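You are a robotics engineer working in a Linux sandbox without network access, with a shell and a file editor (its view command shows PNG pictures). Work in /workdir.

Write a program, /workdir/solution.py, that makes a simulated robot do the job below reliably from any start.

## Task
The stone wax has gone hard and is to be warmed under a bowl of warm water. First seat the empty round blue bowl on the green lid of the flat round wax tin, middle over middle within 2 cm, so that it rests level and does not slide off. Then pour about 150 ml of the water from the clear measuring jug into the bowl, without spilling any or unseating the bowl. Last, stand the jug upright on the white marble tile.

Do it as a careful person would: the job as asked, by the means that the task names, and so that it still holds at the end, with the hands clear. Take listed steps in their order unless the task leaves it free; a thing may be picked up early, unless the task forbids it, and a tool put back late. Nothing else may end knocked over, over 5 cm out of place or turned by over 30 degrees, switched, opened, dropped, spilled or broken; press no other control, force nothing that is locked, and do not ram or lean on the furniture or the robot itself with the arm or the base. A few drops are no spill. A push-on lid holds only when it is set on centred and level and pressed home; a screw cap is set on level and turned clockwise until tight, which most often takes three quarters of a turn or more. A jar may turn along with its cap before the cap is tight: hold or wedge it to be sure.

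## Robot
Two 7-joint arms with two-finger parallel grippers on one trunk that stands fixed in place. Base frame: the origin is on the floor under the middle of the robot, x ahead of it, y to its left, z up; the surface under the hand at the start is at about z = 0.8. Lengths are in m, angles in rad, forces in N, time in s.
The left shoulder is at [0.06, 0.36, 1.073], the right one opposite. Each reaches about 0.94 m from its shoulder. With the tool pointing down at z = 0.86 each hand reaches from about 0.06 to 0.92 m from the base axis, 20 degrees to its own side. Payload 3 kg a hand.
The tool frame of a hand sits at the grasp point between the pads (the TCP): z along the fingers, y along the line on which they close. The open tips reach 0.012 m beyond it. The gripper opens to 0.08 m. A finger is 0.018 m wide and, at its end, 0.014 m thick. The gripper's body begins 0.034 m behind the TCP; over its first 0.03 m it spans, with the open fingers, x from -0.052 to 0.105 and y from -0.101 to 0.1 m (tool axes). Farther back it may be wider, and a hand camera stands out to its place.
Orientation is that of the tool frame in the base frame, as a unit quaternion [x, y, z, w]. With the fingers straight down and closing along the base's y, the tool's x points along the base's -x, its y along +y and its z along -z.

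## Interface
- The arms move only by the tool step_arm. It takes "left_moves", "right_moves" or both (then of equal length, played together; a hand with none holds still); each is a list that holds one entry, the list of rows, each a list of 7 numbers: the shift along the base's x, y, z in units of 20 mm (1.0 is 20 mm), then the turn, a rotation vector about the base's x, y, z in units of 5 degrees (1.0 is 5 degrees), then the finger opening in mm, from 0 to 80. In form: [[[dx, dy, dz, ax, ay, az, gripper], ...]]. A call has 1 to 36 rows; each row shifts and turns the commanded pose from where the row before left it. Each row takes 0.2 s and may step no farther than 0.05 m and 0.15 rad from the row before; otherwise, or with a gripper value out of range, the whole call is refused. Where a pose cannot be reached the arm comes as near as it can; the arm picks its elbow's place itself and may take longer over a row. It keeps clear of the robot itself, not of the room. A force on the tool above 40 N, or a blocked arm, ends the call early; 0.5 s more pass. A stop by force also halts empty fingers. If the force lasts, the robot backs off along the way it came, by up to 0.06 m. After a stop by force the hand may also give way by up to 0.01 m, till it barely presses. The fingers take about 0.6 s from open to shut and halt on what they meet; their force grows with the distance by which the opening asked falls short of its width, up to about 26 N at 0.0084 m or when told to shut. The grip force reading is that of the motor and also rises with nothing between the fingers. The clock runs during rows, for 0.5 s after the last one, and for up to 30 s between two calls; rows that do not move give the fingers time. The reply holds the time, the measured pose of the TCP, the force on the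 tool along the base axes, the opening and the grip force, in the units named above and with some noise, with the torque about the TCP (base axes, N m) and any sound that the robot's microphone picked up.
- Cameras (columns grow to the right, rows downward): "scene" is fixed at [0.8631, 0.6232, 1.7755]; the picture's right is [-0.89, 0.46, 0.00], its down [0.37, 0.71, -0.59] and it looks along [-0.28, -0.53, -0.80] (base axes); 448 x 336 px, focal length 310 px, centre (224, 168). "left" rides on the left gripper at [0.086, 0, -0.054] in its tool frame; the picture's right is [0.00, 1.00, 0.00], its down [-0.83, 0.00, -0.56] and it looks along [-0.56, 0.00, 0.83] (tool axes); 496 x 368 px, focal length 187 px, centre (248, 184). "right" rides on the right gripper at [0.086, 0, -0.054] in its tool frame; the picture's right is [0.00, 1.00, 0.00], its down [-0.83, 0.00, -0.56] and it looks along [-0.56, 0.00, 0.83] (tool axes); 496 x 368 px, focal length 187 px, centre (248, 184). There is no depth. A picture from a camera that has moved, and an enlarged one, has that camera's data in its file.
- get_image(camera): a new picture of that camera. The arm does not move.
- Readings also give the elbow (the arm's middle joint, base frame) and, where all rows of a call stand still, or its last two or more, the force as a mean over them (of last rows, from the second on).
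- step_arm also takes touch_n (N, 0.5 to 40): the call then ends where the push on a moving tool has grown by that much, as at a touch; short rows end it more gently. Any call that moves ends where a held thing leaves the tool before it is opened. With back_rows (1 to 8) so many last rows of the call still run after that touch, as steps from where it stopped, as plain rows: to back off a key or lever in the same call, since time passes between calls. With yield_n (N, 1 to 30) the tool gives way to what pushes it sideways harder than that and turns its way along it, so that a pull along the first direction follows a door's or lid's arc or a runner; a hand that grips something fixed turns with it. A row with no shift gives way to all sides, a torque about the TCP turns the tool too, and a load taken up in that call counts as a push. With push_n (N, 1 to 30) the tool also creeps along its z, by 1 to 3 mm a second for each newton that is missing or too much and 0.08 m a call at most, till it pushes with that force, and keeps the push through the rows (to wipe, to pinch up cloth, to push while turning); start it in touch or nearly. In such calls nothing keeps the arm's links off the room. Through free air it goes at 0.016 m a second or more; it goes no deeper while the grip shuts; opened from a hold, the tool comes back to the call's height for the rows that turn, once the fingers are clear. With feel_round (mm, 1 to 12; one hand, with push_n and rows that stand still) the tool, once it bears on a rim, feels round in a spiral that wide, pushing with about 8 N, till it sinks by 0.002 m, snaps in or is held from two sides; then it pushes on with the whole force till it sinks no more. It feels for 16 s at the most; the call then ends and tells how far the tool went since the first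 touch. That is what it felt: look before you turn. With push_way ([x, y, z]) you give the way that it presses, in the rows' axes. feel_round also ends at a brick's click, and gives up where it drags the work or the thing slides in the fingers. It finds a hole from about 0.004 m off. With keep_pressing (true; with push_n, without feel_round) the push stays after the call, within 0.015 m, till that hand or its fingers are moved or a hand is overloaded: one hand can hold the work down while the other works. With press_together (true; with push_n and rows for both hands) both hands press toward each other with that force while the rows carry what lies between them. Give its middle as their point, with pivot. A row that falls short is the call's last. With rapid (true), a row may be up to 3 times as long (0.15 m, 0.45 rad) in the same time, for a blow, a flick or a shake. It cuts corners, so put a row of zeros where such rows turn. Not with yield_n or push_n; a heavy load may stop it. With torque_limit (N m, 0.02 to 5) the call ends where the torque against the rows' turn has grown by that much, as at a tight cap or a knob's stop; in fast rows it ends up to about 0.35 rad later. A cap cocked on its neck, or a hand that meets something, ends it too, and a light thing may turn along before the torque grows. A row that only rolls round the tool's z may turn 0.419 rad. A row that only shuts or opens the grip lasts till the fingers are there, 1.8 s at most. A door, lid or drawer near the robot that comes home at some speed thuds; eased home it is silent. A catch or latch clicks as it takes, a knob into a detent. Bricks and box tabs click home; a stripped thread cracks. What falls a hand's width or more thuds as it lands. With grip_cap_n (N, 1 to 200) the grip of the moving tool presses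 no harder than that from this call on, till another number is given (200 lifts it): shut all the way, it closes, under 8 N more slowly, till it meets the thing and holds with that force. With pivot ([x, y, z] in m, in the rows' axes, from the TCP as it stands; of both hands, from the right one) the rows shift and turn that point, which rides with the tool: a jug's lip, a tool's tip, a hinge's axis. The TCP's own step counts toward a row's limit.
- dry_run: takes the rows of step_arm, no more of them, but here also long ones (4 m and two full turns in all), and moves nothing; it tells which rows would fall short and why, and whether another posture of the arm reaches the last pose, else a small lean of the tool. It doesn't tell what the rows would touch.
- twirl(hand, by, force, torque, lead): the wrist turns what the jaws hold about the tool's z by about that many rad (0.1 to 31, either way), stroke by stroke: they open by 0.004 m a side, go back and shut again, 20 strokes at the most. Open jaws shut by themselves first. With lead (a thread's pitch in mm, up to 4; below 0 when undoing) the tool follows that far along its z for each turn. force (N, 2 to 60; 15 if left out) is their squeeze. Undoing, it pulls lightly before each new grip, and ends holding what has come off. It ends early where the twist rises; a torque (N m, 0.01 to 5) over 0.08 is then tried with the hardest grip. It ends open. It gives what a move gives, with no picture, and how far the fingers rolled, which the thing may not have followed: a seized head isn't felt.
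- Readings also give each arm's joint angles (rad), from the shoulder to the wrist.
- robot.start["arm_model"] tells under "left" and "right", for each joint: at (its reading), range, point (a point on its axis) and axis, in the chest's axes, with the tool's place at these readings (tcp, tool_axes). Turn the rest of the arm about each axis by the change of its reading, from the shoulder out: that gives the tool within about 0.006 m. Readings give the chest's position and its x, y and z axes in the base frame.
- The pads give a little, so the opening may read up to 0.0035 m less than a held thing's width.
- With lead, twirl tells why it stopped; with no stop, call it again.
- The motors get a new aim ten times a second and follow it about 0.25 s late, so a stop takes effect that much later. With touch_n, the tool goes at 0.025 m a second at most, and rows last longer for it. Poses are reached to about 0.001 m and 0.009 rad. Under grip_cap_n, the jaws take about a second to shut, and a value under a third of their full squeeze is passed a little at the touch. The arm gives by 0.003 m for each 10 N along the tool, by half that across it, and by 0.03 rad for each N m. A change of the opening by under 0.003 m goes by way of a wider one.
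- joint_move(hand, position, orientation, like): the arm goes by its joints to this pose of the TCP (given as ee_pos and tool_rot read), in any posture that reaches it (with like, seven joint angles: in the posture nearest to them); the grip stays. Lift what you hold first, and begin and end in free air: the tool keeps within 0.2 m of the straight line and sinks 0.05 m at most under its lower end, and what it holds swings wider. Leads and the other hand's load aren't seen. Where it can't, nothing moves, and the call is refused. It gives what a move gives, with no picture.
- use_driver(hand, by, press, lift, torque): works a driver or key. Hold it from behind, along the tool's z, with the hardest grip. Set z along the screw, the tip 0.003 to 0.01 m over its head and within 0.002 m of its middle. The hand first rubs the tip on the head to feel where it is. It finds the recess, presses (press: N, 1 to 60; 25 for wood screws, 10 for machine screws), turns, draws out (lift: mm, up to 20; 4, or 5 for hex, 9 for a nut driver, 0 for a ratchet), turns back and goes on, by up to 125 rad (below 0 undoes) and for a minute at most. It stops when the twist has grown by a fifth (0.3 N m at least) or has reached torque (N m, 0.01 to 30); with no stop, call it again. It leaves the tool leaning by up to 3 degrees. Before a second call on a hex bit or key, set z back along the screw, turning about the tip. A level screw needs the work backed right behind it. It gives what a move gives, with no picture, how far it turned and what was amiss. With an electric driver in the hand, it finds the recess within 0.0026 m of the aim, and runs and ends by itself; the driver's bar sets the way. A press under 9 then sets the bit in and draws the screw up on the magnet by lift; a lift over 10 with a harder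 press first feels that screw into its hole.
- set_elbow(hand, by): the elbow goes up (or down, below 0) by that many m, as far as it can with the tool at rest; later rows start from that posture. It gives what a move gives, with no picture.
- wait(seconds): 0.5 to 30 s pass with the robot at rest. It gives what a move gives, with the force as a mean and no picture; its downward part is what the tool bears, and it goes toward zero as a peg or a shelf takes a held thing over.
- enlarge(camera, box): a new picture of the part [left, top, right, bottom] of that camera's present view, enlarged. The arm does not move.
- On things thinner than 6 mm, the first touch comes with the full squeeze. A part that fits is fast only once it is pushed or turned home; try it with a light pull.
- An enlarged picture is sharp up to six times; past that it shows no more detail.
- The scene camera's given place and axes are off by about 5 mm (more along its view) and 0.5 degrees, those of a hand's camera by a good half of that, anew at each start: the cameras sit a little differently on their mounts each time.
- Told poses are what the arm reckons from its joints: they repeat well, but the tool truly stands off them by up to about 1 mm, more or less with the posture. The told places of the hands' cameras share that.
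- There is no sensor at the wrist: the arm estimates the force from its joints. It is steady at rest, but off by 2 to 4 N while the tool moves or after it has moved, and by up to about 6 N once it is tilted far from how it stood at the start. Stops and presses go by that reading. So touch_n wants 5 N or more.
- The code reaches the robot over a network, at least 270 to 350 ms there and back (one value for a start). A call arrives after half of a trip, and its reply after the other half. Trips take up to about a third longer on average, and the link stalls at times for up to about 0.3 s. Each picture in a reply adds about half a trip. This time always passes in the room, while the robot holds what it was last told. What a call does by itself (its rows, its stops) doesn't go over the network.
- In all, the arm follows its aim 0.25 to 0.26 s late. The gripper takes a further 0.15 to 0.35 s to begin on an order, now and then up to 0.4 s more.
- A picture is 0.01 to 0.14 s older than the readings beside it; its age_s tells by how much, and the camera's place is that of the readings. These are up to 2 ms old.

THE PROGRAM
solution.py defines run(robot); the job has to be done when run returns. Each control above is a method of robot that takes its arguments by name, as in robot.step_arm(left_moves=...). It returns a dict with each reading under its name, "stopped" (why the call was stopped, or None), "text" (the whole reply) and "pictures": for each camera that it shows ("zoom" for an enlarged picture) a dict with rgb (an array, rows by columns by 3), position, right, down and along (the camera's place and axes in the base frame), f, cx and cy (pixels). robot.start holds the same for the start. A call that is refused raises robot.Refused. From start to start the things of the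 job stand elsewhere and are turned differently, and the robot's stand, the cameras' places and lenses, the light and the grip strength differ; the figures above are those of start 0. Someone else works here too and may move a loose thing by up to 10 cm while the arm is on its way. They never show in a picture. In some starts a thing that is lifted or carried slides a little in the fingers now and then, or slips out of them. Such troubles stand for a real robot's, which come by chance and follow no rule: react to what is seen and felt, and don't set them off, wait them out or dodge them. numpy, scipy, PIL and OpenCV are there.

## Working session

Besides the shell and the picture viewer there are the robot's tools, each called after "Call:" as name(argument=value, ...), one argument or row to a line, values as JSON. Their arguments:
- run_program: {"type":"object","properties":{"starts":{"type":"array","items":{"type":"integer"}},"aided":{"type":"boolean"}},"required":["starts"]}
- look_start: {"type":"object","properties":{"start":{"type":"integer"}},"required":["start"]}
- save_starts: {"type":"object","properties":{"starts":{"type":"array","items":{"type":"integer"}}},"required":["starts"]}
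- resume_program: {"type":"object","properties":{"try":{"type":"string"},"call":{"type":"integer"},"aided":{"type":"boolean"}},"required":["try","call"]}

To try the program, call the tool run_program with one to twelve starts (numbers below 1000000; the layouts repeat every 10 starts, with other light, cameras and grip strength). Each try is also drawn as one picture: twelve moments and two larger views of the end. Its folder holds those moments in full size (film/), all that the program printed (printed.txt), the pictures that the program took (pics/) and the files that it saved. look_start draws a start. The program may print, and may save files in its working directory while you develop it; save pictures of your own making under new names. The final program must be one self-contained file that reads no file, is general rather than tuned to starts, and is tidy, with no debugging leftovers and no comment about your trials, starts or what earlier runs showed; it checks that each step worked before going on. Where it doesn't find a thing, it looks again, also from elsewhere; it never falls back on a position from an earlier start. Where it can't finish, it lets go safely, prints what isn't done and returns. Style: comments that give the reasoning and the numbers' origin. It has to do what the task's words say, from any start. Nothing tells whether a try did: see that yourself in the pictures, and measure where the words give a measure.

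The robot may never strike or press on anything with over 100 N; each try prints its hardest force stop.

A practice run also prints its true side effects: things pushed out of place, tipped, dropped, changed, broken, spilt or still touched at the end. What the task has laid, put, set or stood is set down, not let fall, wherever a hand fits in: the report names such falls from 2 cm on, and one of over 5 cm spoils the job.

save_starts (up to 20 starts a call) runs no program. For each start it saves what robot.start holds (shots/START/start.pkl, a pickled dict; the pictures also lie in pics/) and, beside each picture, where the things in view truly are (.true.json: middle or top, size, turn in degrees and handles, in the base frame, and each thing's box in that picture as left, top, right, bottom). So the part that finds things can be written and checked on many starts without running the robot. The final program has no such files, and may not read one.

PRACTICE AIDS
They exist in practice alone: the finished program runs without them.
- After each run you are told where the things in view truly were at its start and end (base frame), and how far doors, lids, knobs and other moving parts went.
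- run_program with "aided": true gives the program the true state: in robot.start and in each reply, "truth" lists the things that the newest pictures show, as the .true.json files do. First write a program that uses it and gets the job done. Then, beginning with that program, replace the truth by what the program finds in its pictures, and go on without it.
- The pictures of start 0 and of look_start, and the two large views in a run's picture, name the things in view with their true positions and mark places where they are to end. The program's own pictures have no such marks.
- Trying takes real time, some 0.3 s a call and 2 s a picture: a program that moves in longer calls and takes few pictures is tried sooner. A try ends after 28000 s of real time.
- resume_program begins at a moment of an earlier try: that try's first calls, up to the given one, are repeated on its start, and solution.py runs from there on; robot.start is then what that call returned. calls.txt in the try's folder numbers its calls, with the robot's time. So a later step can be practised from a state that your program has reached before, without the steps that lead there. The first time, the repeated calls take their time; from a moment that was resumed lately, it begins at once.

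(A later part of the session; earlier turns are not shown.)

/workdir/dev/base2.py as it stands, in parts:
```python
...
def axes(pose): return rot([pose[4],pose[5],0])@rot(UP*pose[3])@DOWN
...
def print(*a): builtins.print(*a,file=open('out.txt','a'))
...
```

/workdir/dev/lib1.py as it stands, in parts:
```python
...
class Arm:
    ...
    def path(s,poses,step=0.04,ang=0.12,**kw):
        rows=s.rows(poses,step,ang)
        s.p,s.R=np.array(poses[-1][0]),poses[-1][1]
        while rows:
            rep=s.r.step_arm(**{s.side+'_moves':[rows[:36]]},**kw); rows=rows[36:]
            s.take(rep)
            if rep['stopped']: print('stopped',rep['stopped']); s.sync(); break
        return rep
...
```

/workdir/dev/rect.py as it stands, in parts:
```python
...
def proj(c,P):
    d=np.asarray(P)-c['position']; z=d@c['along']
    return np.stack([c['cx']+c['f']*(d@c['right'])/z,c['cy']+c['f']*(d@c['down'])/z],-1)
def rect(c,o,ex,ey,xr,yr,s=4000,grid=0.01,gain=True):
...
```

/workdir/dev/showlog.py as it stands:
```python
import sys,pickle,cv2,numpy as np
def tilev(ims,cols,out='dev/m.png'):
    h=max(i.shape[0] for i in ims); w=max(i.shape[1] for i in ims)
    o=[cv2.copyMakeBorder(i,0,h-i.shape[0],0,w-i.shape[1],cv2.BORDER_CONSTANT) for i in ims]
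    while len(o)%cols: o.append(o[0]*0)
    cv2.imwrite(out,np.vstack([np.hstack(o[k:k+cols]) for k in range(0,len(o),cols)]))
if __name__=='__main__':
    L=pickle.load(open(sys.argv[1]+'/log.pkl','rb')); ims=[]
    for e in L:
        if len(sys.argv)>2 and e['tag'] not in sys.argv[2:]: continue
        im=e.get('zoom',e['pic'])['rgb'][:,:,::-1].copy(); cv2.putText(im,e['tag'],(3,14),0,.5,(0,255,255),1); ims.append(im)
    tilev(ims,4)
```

View /workdir/dev/m.png

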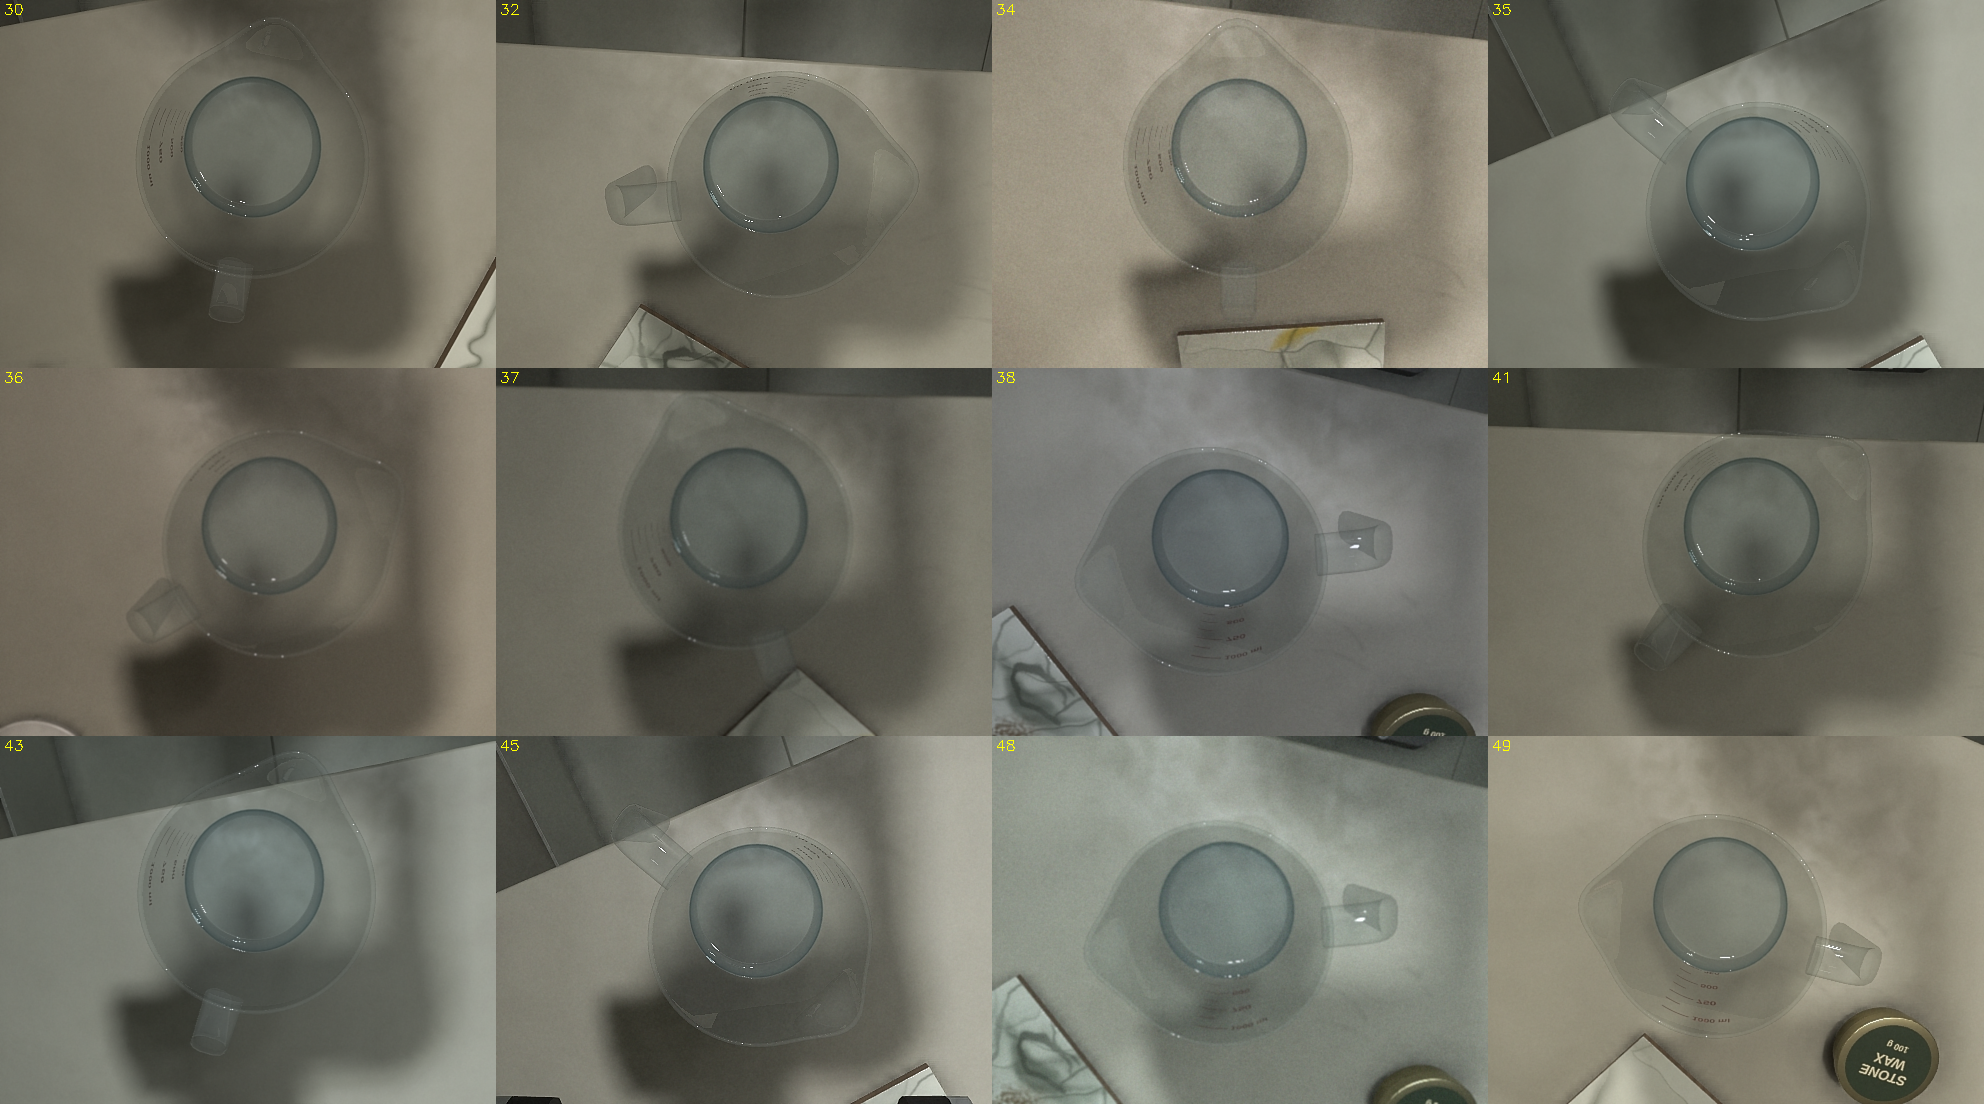

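```bash
cd /workdir; cat runs/006_start0/pics/091_zoom.json; echo; cat > dev/u.py <<'E'
import sys,json,pickle,glob,cv2,numpy as np
sys.path.insert(0,'/workdir/dev'); sys.path.insert(0,'/workdir')
from showlog import tilev
from rect import proj,rect
np.set_printoptions(precision=4,suppress=True,linewidth=160)
def load(f):
    j=json.load(open(f.replace('.png','.json')))
    c={k:np.array(v) if isinstance(v,list) else v for k,v in j.items()}
    c['rgb']=cv2.imread(f)[:,:,::-1].copy(); return c
def logs(pat='runs/00[89]_*'):
    for d in sorted(glob.glob(pat)):
        for e in pickle.load(open(d+'/log.pkl','rb')):
            e['run']=d[5:]; yield e
def draw(c,curves,s=1,label=None,col=(0,0,255)):
    im=cv2.resize(c['rgb'][:,:,::-1],None,fx=s,fy=s,interpolation=cv2.INTER_CUBIC)
    for P in curves:
        for u,v in proj(c,P)*s:
            if abs(u)<1e4 and abs(v)<1e4: cv2.circle(im,(int(u),int(v)),0 if s>1 else 1,col,-1)
    if label: cv2.putText(im,label,(3,14),0,.5,(0,255,255),1)
    return im
E
python3 - <<'E'
import sys; sys.path.insert(0,'dev')
from u import *
P='runs/006_start0/pics/'
ims=[]
for f in ('038_right','088_right'):
    c=load(P+f+'.png'); print({k:v for k,v in c.items() if k!='rgb'})
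    im=c['rgb'][90:250,70:250,::-1]; im=cv2.resize(im,None,fx=4,fy=4,interpolation=cv2.INTER_CUBIC); ims.append(im)
for f in ('078_zoom','083_zoom'):
    c=load(P+f+'.png'); im=c['rgb'][40:253,130:370,::-1]; ims.append(cv2.resize(im,None,fx=3,fy=3,interpolation=cv2.INTER_CUBIC))
tilev(ims,2)
E
```

```text
{"position": [0.6056, 0.105, 1.1118], "right": [-0.0026, 0.9804, -0.1971], "down": [0.9812, 0.0406, 0.1888], "along": [0.1931, -0.1929, -0.962], "f": 354.3, "cx": 266.9, "cy": 168.9, "age_s": 0.036}
{'position': array([ 0.7078, -0.3905,  1.0026]), 'right': array([ 0.9461, -0.3237, -0.0008]), 'down': array([-0.2676, -0.7833,  0.5611]), 'along': array([-0.1823, -0.5307, -0.8277]), 'f': 187.1, 'cx': 248.0, 'cy': 184.0, 'age_s': 0.029}
{'position': array([ 0.5396, -0.1402,  1.1303]), 'right': array([ 0.1765,  0.9843, -0.0001]), 'down': array([ 0.8149, -0.146 ,  0.561 ]), 'along': array([ 0.5521, -0.0991, -0.8278]), 'f': 187.1, 'cx': 248.0, 'cy': 184.0, 'age_s': 0.033}
```

View /workdir/dev/m.png

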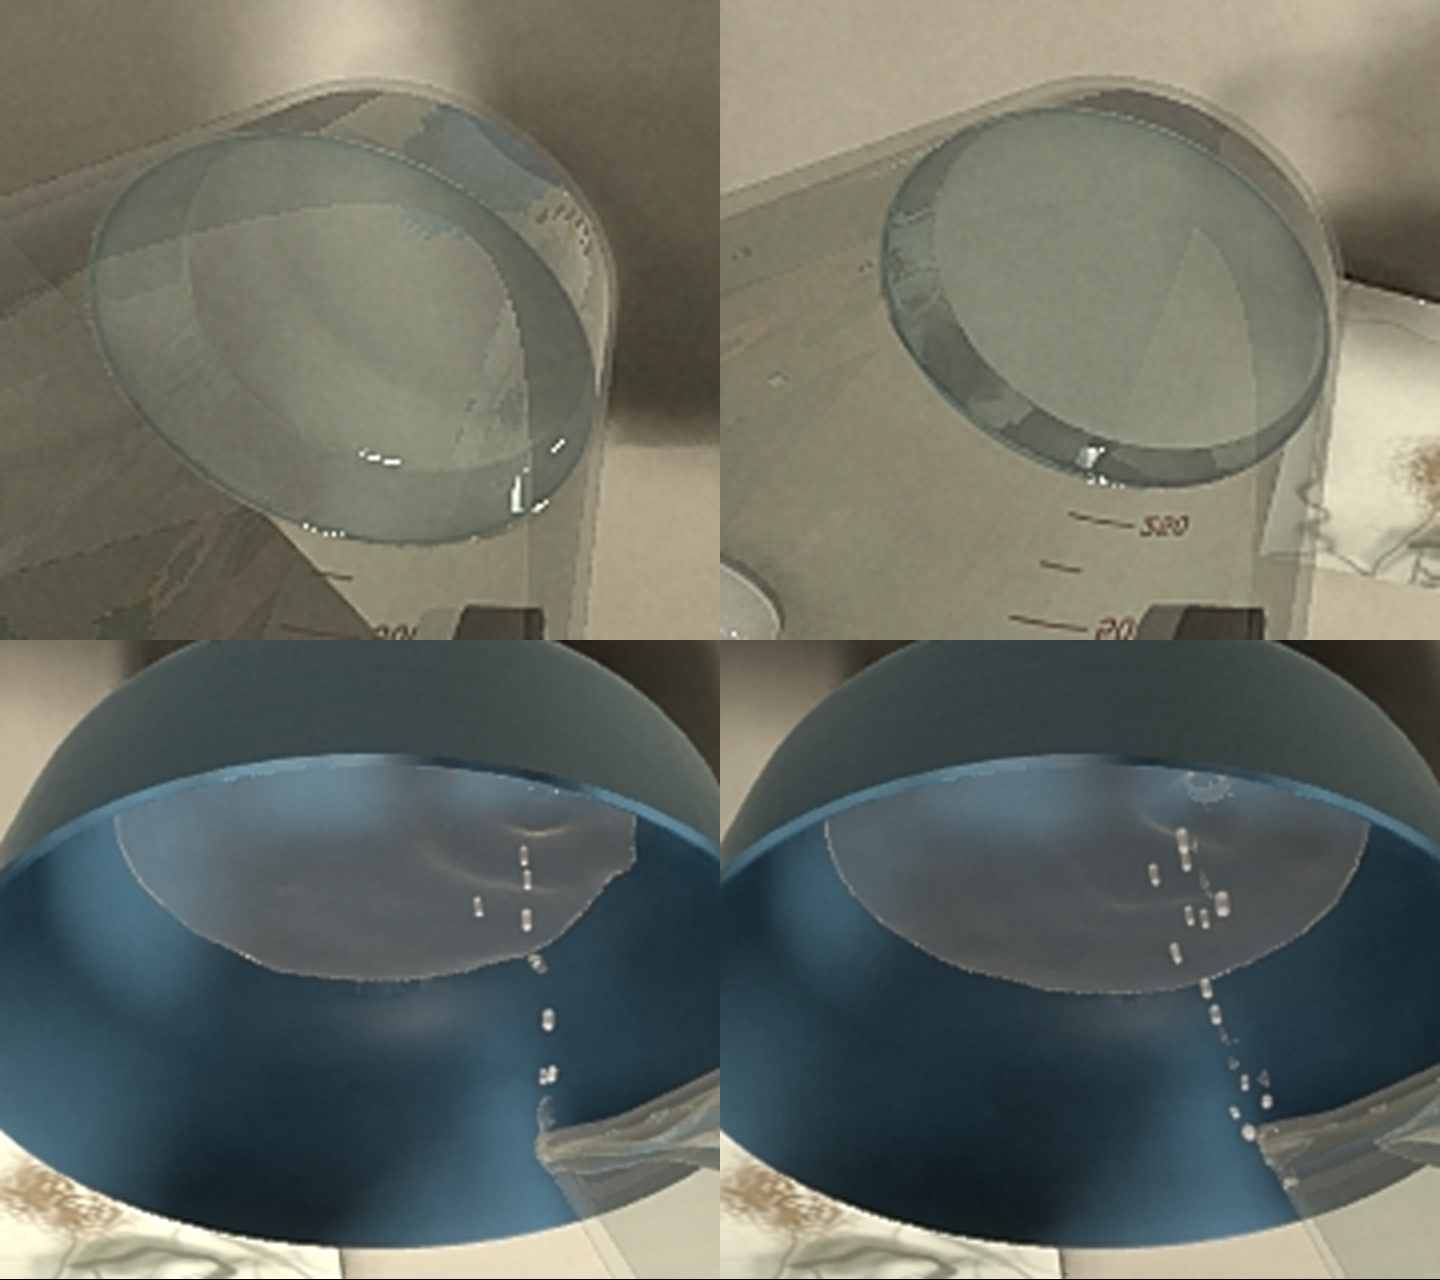

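```bash
cd /workdir; python3 - <<'E'
import sys; sys.path.insert(0,'dev')
from u import *
ims=[]
for t,k in (('surveyL','pic'),('surveyR','pic'),('tinunder','zoom'),('seated','zoom')):
    for r in ('009_start35','009_start37','009_start43','009_start49'):
        e=[e for e in logs('runs/'+r) if e['tag']==t][-1]
        ims.append(draw(e[k],[],label=t+r[-2:]))
tilev(ims,4)
E
```

```text
(no output)
```

View /workdir/dev/m.png

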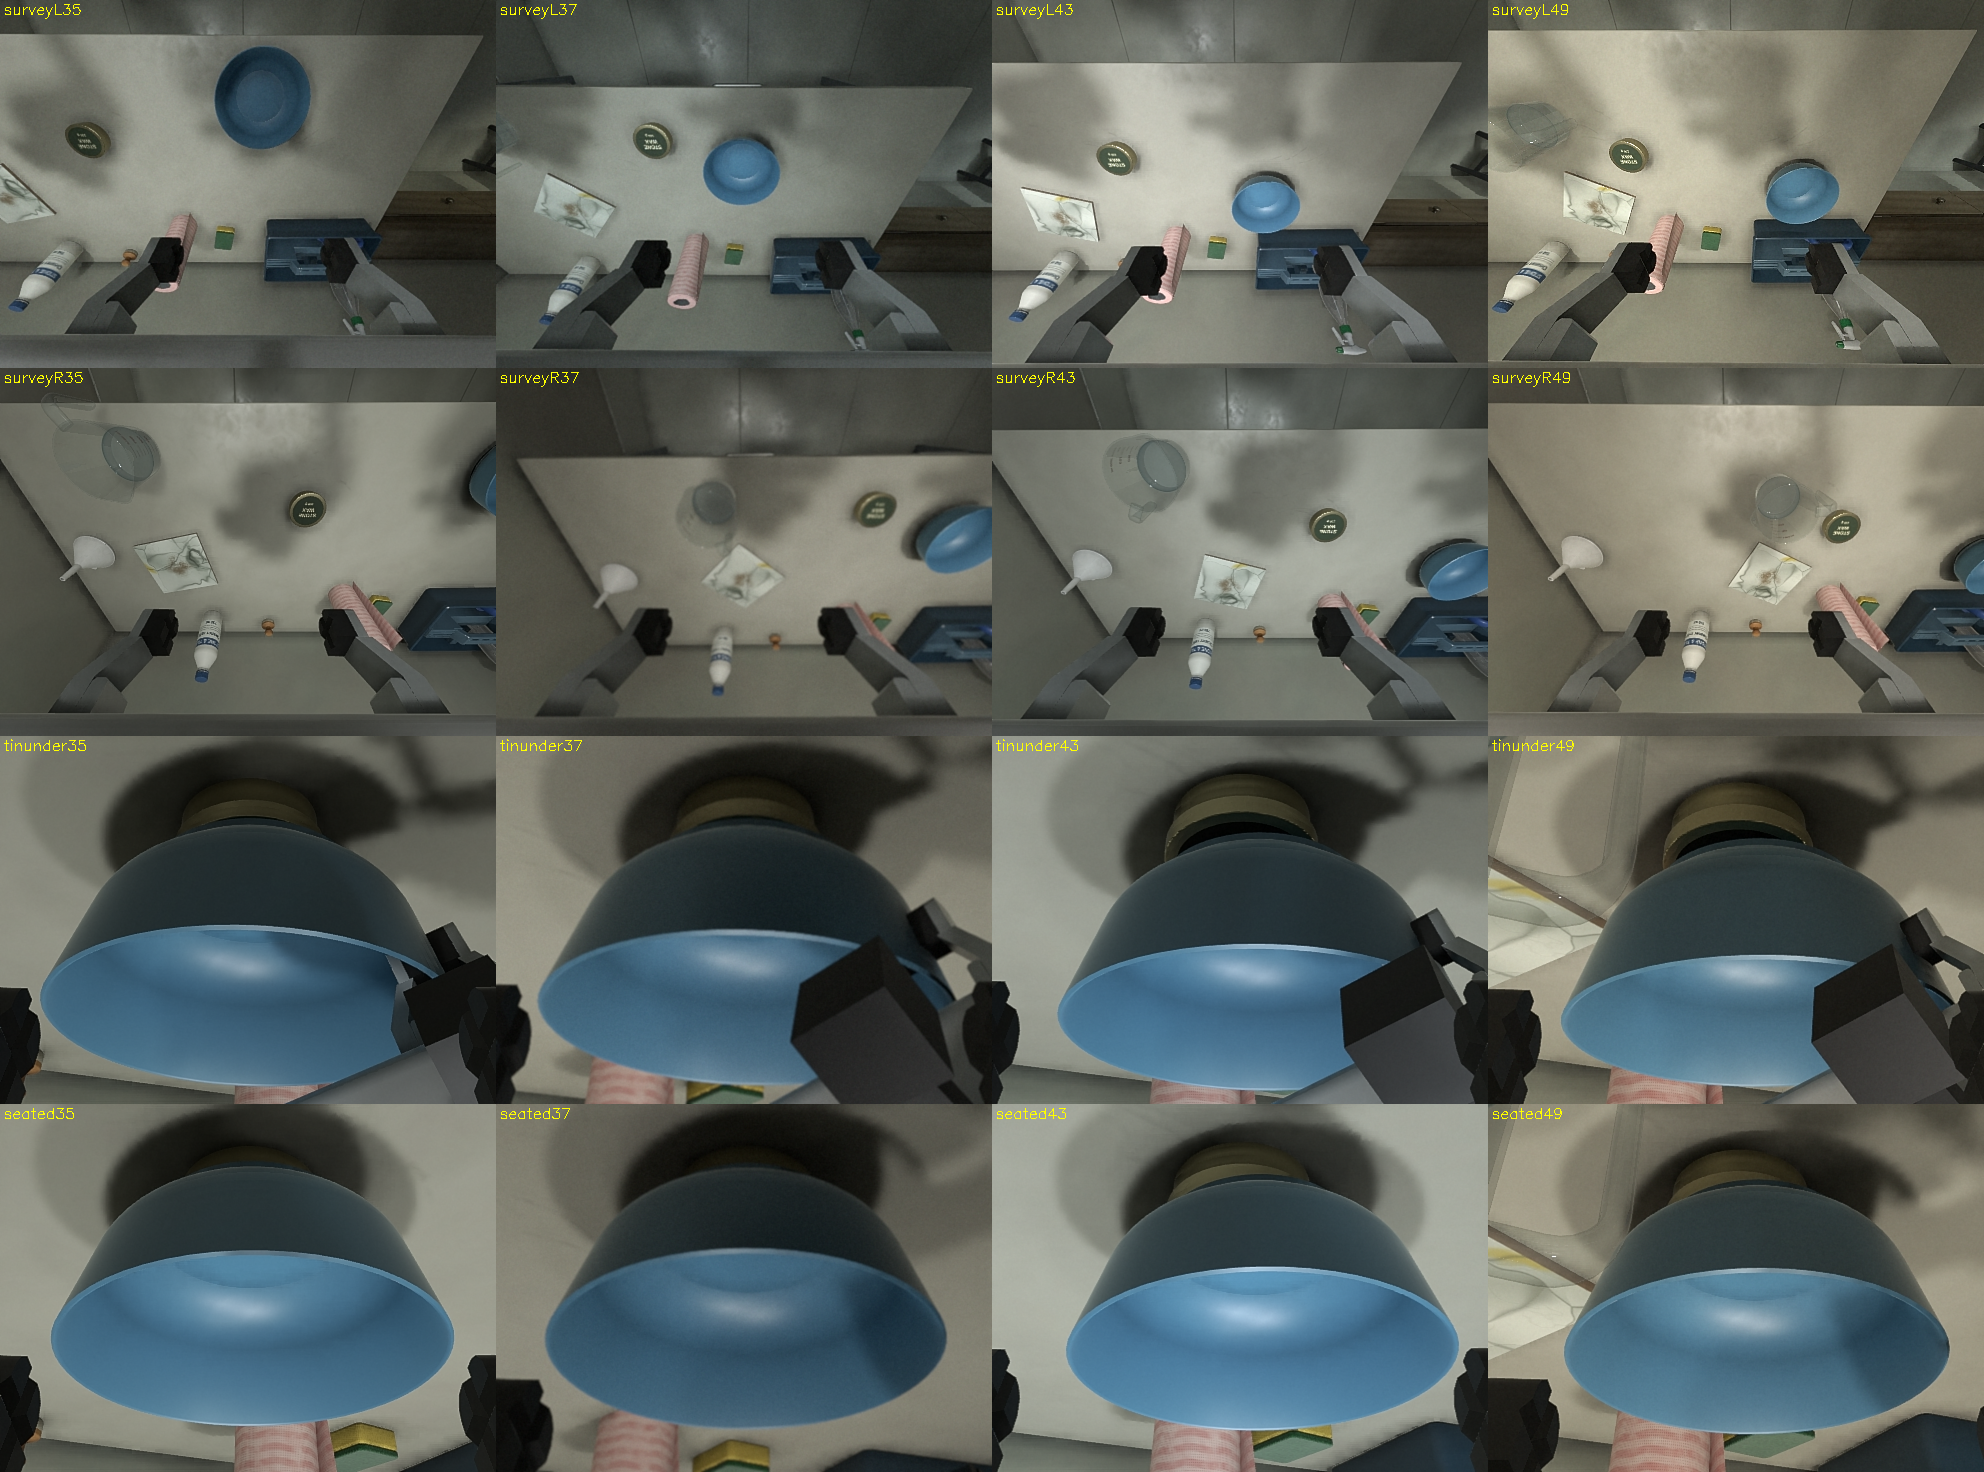

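```bash
cd /workdir; cat > dev/see0.py <<'E'
import itertools, cv2, numpy as np
from scipy.spatial.transform import Rotation
D=np.radians
def turned(poses):
    poses=np.asarray(poses,float); flat=poses.reshape(-1,6); zero=np.zeros(len(flat))
    R=Rotation.from_rotvec(np.c_[flat[:,4:],zero])*Rotation.from_rotvec(np.c_[zero,zero,flat[:,3]])
    return R.as_matrix().reshape(poses.shape[:-1]+(3,3))
def placed(poses,points):
    return points@np.swapaxes(turned(poses),-1,-2)+np.asarray(poses)[...,None,:3]
def blur(im,s): return cv2.GaussianBlur(im,(0,0),s)
def ring(r,z,n=48):
    a=np.linspace(0,2*np.pi,n+1); return np.c_[r*np.cos(a),r*np.sin(a),np.full(n+1,z)]
def strokes(*lines):
    a=np.vstack([l[:-1] for l in lines]); b=np.vstack([l[1:] for l in lines])
    return np.vstack([(a+b)/2,(a+b)/2+(b-a)*.1])
class Picture:
    def __init__(s,shot):
        s.eye=np.array(shot['position']); s.axes=np.array([shot['right'],shot['down'],shot['along']]); s.f=shot['f']
        s.centre=np.array([shot['cx'],shot['cy']])-.5
        s.log=np.log(shot['rgb'].astype(np.float32)+12); s.size=np.array(s.log.shape[1::-1])
        fine=blur(s.log,.8)-blur(s.log,3)
        gy,gx=np.gradient(fine,axis=(0,1))
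        xx,yy,xy=(blur((a*b).sum(2),1.) for a,b in((gx,gx),(gy,gy),(gx,gy)))
        s.energy=xx+yy
        s.edges=np.dstack([yy-xx,-2*xy])/(xx+yy+3*np.median(xx+yy))[...,None]
    def pixels(s,P):
        d=(P-s.eye)@s.axes.T
        return (s.centre+s.f*d[...,:2]/np.maximum(d[...,2:],1e-3)).astype(np.float32)
    def sample(s,im,uv): return cv2.remap(im,uv,None,cv2.INTER_LINEAR)
    def match(s,poses,outline,soft=0):
        uv=s.pixels(placed(poses,outline)); n=len(outline)//2
        at=np.ascontiguousarray(uv[:,:n]); t=uv[:,n:]-at
        e=s.sample(blur(s.edges,soft) if soft else s.edges,at)
        u,v=t[...,0],t[...,1]
        return ((e[...,0]*(u*u-v*v)+e[...,1]*2*u*v)/(u*u+v*v+1e-12)).mean(1)
def climb(score,pose,steps,rounds=5):
    steps=np.array(steps,float)
    moves=np.array(list(itertools.product(*[(0,-1,1) if x else (0,) for x in steps])))
    for _ in range(rounds):
        for _ in range(12):
            s=score(pose+moves*steps); k=s.argmax(); pose=pose+moves[k]*steps
            if k==0: break
        steps/=2
    return pose,s[k]
def grid(pose,spans,steps):
    ax=[np.arange(-round(a/b),round(a/b)+1)*b if a else [0] for a,b in zip(spans,steps)]
    return pose+np.array(np.meshgrid(*ax)).reshape(6,-1).T
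E
python3 - <<'E'
import sys; sys.path.insert(0,'dev')
from u import *; from see0 import *
acc={}; n=0
for e in logs():
    if e['tag']!='jugtop' : continue
    T=e['truth']['measuring jug']
    if T['tilt']>0 or abs(T['foot_top_z'][0]-.8)>.002: continue
    h=D(T['yaw']); ex=np.array([np.cos(h),np.sin(h),0]); ey=np.array([-ex[1],ex[0],0])
    p=np.r_[np.array(T['centre'][:2])-.0125*ex[:2],.8,h,0,0]
    c=e['zoom']; P=Picture(c)
    o=strokes(ring(.0592,.145)); G=grid(p,[.008,.008,.008,0,0,0],[.001,.001,.002,0,0,0]); q=G[P.match(G,o).argmax()]
    q,s=climb(lambda x:P.match(x,o),q,[.001,.001,.001,0,0,0])
    ow=strokes(ring(.051,.043)); G=grid(p,[.008,.008,.016,0,0,0],[.001,.001,.002,0,0,0]); w=G[P.match(G,ow).argmax()]
    w,sw=climb(lambda x:P.match(x,ow),w,[.001,.001,.001,0,0,0])
    print(e['run'],((q-p)*1000)[:3].round(1),round(s,2),((w-p)*1000)[:3].round(1),round(sw,2))
    for z in (.145,.138):
        xs=np.arange(-.085,.11,.00025); ys=np.arange(.075,-.075,-.00025)
        X=q[:3]+[0,0,z]+xs[None,:,None]*ex+ys[:,None,None]*ey
        m=np.linalg.norm(P.edges,axis=2); acc[z]=acc.get(z,0)+P.sample(m,P.pixels(X))
    n+=1
ims=[]
for z,a in acc.items():
    im=cv2.cvtColor(np.clip(a/n*330,0,255).astype(np.uint8),cv2.COLOR_GRAY2BGR)
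    for x in range(-8,11):
        for y in range(-7,8): cv2.circle(im,(int((x*.01+.085)*4000),int((.075-y*.01)*4000)),2 if x%5==0 and y%5==0 else 1,(0,255,255) if x%5==0 or y%5==0 else (0,0,255),-1)
    ims.append(im)
tilev(ims,2)
print(e['truth'])
E
```

```text
008_start21 [-1.9  5.3  5.8] 0.73 [-1.5  7.6 -0.6] 0.93
008_start21 [-2.   6.2  6.8] 0.69 [-1.8  4.9 10.9] 0.9
008_start23 [-0.1  2.  -1.1] 0.63 [-0.7  2.4 -1.9] 0.9
008_start23 [ 2.4  0.6 -2.1] 0.61 [-0.4  1.6  0.4] 0.89
008_start29 [ 1.8 -3.8 -7.7] 0.75 [ 0.3 -1.6 -9.7] 0.95
008_start29 [ 1.6 -4.7 -4.7] 0.73 [  1.7  -4.9 -13.6] 0.96
009_start30 [-0.6 -0.3 -3.4] 0.72 [-1.7  1.1 -0.3] 0.93
009_start30 [-2.   0.1  0.4] 0.7 [-2.   1.6 -4.7] 0.95
009_start30 [ 2.3 -1.7 -0.9] 0.44 [ 2.1  0.3 -9.8] 0.89
009_start32 [-3.   7.4 -0.1] 0.71 [-2.   6.2 -1.4] 0.93
009_start32 [-2.9  6.8  2.7] 0.7 [-2.1  6.5 -0.2] 0.93
009_start34 [-2.6 -1.4 -2.5] 0.47 [-1.3 -1.5 -3.1] 0.84
009_start34 [-2.6 -2.3 -2. ] 0.44 [-1.2 -1.5 -3.3] 0.86
009_start35 [ 4.4 -0.1 -0.1] 0.75 [ 5.2 -0.  -1.6] 0.94
009_start35 [2.4 0.4 1.8] 0.74 [4.1 0.6 1.4] 0.94
009_start36 [ 0.7  3.9 -6.4] 0.5 [ 0.   3.5 -1.5] 0.9
009_start36 [ 0.9  3.9 -6.3] 0.47 [-0.1  3.4 -0.6] 0.87
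009_start37 [-2.1 -2.1  1.4] 0.43 [-1.4 -0.2  0.9] 0.83
009_start37 [-1.9 -2.3  2.2] 0.41 [-2.  -0.6  1.7] 0.8
009_start38 [ 1.4 -3.2 -0.1] 0.55 [ 0.  -2.2  2.4] 0.89
009_start38 [ 1.4 -2.9 -0.5] 0.57 [-0.1 -2.3  3.8] 0.92
009_start41 [ 1.3  1.5 -3.5] 0.6 [ 1.4  1.1 -1.9] 0.9
009_start41 [ 3.2  1.6 -1.1] 0.54 [ 2.6  1.4 -1.3] 0.89
009_start43 [-2.8  1.1 -2.4] 0.72 [-4.6  3.  -5.1] 0.91
009_start43 [-2.4  0.7 -0.1] 0.73 [-2.9  3.1  0. ] 0.93
009_start43 [-3.9  1.9 -0.8] 0.74 [-4.   2.7  1.6] 0.94
009_start45 [-3.5 -0.6 -0.4] 0.63 [-2.6 -0.1 -2.9] 0.93
009_start45 [-1.8 -1.4 -2.2] 0.61 [-2.1  0.  -4.6] 0.92
009_start48 [ 3.5  0.9 -2.4] 0.36 [2.8 1.7 2.6] 0.83
009_start48 [ 3.5  0.6 -1.7] 0.39 [2.8 1.6 1.9] 0.84
009_start49 [ 1.9  1.1 -0.9] 0.64 [ 3.5  0.6 -6.6] 0.94
009_start49 [ 2.1  0.3 -1.7] 0.64 [ 3.   1.6 -5.6] 0.95
{'water bowl': {'name': 'water bowl', 'centre': [0.696, 0.011, 0.872], 'size': [0.19, 0.185, 0.081], 'yaw': 138.0, 'tilt': 0, 'foot_top_z': [0.831, 0.912]}, 'wax tin lid': {'name': 'wax tin lid', 'centre': [0.695, 0.0, 0.825], 'size': [0.093, 0.09, 0.012], 'yaw': -90.0, 'tilt': 0, 'foot_top_z': [0.819, 0.831]}, 'measuring jug': {'name': 'measuring jug', 'centre': [0.863, -0.17, 0.881], 'size': [0.173, 0.12, 0.145], 'yaw': -170.0, 'tilt': 0, 'foot_top_z': [0.809, 0.954], 'handles': [[0.784, -0.183, 0.889]]}, 'marble floor tile': {'name': 'marble floor tile', 'centre': [0.887, -0.172, 0.804], 'size': [0.2, 0.2, 0.009], 'yaw': 152.0, 'tilt': 0, 'foot_top_z': [0.8, 0.809]}, 'stone wax tin': {'name': 'stone wax tin', 'centre': [0.695, 0.0, 0.814], 'size': [0.084, 0.084, 0.028], 'yaw': -90.0, 'tilt': 0, 'foot_top_z': [0.8, 0.828]}, 'wipe on the roll': {'name': 'wipe on the roll', 'centre': [0.979, 0.074, 0.906], 'corners': [[1.016, 0.058, 1.012], [0.91, 0.101, 1.011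], [0.913, 0.078, 0.8], [1.001, 0.02, 0.801]], 'top_z': 1.012, 'own_corners': [[0.913, 0.078, 0.8], [0.91, 0.101, 1.011], [1.002, 0.022, 1.012], [1.001, 0.02, 0.801]], 'lies_open': 0.05}, 'started roll of wipes': {'name': 'started roll of wipes', 'centre': [0.97, 0.05, 0.91], 'size': [0.085, 0.085, 0.22], 'yaw': -90.0, 'tilt': 0, 'foot_top_z': [0.8, 1.02]}, 'scrubbing brush': {'name': 'scrubbing brush', 'centre': [0.992, 0.592, 0.845], 'size': [0.163, 0.063, 0.084], 'yaw': -89.0, 'tilt': 0, 'foot_top_z': [0.803, 0.887], 'handles': [[0.992, 0.601, 0.878]]}, 'blue caddy': {'name': 'blue caddy', 'centre': [1.065, 0.52, 0.863], 'size': [0.366, 0.26, 0.126], 'yaw': -89.0, 'tilt': 0, 'foot_top_z': [0.8, 0.926], 'handles': [[1.065, 0.522, 0.918]]}, 'sponge': {'name': 'sponge', 'centre': [1.03, 0.19, 0.816], 'corners': [[1.079, 0.211, 0.803], [0.991, 0.227, 0.803], [0.981, 0.168, 0.817], [1.069, 0.153, 0.829]], 'top_z': 0.832}, 'wax applicator': {'name': 'wax applicator', 'centre': [1.14, -0.2, 0.827], 'size': [0.052, 0.052, 0.054], 'yaw': -90.0, 'tilt': 0, 'foot_top_z': [0.8, 0.854]}, 'refill bottle cap': {'name': 'refill bottle cap', 'centre': [1.1, -0.42, 1.018], 'size': [0.038, 0.038, 0.016], 'yaw': -100.0, 'tilt': 0, 'foot_top_z': [1.01, 1.026]}, 'stone cleaner refill bottle': {'name': 'stone cleaner refill bottle', 'centre': [1.1, -0.42, 0.911], 'size': [0.076, 0.076, 0.223], 'yaw': -100.0, 'tilt': 0, 'foot_top_z': [0.8, 1.023]}}
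```

View /workdir/dev/m.png

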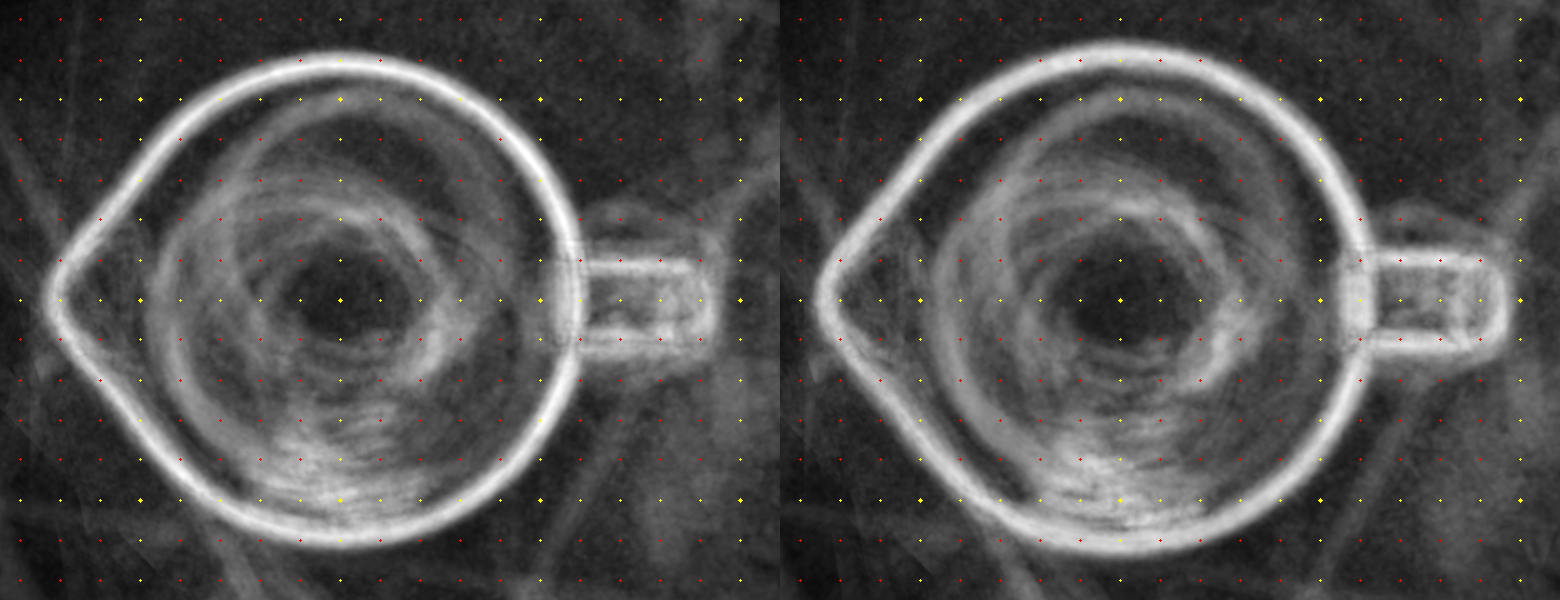

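```bash
cd /workdir; python3 - <<'E'
import sys; sys.path.insert(0,'dev')
from u import *; from see0 import *
from scipy.spatial.transform import Rotation as Rot
ims=[]
for s in range(20):
    S=pickle.load(open(f'shots/{s}/start.pkl','rb'))
    print(s,np.round(S['left_ee_pos'],2),np.round(S['right_ee_pos'],2),np.round(S['left_tool_rot'],2),np.round(S['right_tool_rot'],2),[round(S['pictures'][k]['f'],1) for k in('left','right')],S['left_width'])
    if s in (1,4,12):
      for side in('left','right'):
        c=S['pictures'][side]; R=Rot.from_quat(S[side+'_tool_rot']).as_matrix()
        ims.append(rect(c,np.array(S[side+'_ee_pos'])+R[:,0]*.009,R[:,1],R[:,2],(-.075,.075),(-.04,.03),s=6000))
tilev(ims,2)
E
```

```text
0 [0.47 0.3  1.22] [ 0.64 -0.23  1.21] [0. 1. 0. 0.] [0. 1. 0. 0.] [187.1, 187.1] 0.08
1 [0.5  0.25 1.13] [ 0.57 -0.15  1.12] [-0.  1. -0. -0.] [ 0.  1.  0. -0.] [187.1, 187.1] 0.08
2 [0.53 0.24 1.21] [ 0.63 -0.24  1.21] [ 0.  1. -0. -0.] [0. 1. 0. 0.] [187.1, 187.1] 0.08
3 [0.51 0.2  1.13] [ 0.47 -0.26  1.16] [0. 1. 0. 0.] [0. 1. 0. 0.] [187.1, 187.1] 0.08
4 [0.6  0.23 1.17] [ 0.59 -0.23  1.12] [0. 1. 0. 0.] [0. 1. 0. 0.] [187.1, 187.1] 0.0799
5 [0.59 0.13 1.12] [ 0.47 -0.25  1.21] [0. 1. 0. 0.] [0. 1. 0. 0.] [187.1, 187.1] 0.0799
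6 [0.53 0.3  1.2 ] [ 0.49 -0.22  1.19] [-0.  1. -0.  0.] [ 0.  1. -0.  0.] [187.1, 187.1] 0.08
7 [0.61 0.27 1.21] [ 0.64 -0.26  1.13] [ 0.  1. -0.  0.] [-0.  1.  0.  0.] [187.1, 187.1] 0.0801
8 [0.61 0.14 1.14] [ 0.47 -0.24  1.21] [0. 1. 0. 0.] [0. 1. 0. 0.] [187.1, 187.1] 0.0799
9 [0.57 0.28 1.15] [ 0.55 -0.16  1.21] [0. 1. 0. 0.] [0. 1. 0. 0.] [187.1, 187.1] 0.08
10 [0.46 0.29 1.14] [ 0.62 -0.16  1.12] [0. 1. 0. 0.] [0. 1. 0. 0.] [187.1, 187.1] 0.08
11 [0.56 0.32 1.18] [ 0.64 -0.24  1.17] [-0.  1.  0.  0.] [0. 1. 0. 0.] [187.1, 187.1] 0.0801
12 [0.63 0.24 1.13] [ 0.51 -0.26  1.15] [0. 1. 0. 0.] [0. 1. 0. 0.] [187.1, 187.1] 0.0799
13 [0.55 0.2  1.14] [ 0.49 -0.23  1.21] [0. 1. 0. 0.] [0. 1. 0. 0.] [187.1, 187.1] 0.08
14 [0.56 0.27 1.13] [ 0.63 -0.26  1.19] [0. 1. 0. 0.] [0. 1. 0. 0.] [187.1, 187.1] 0.08
15 [0.65 0.17 1.15] [ 0.52 -0.4   1.16] [ 0.  1.  0. -0.] [-0.  1. -0. -0.] [187.1, 187.1] 0.08
16 [0.57 0.24 1.17] [ 0.57 -0.27  1.15] [0. 1. 0. 0.] [0. 1. 0. 0.] [187.1, 187.1] 0.08
17 [0.55 0.18 1.12] [ 0.58 -0.31  1.16] [0. 1. 0. 0.] [0. 1. 0. 0.] [187.1, 187.1] 0.08
18 [0.6  0.23 1.15] [ 0.57 -0.39  1.15] [ 0.  1.  0. -0.] [ 0.  1.  0. -0.] [187.1, 187.1] 0.0799
19 [0.46 0.31 1.12] [ 0.63 -0.13  1.13] [0. 1. 0. 0.] [0. 1. 0. 0.] [187.1, 187.1] 0.08
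```

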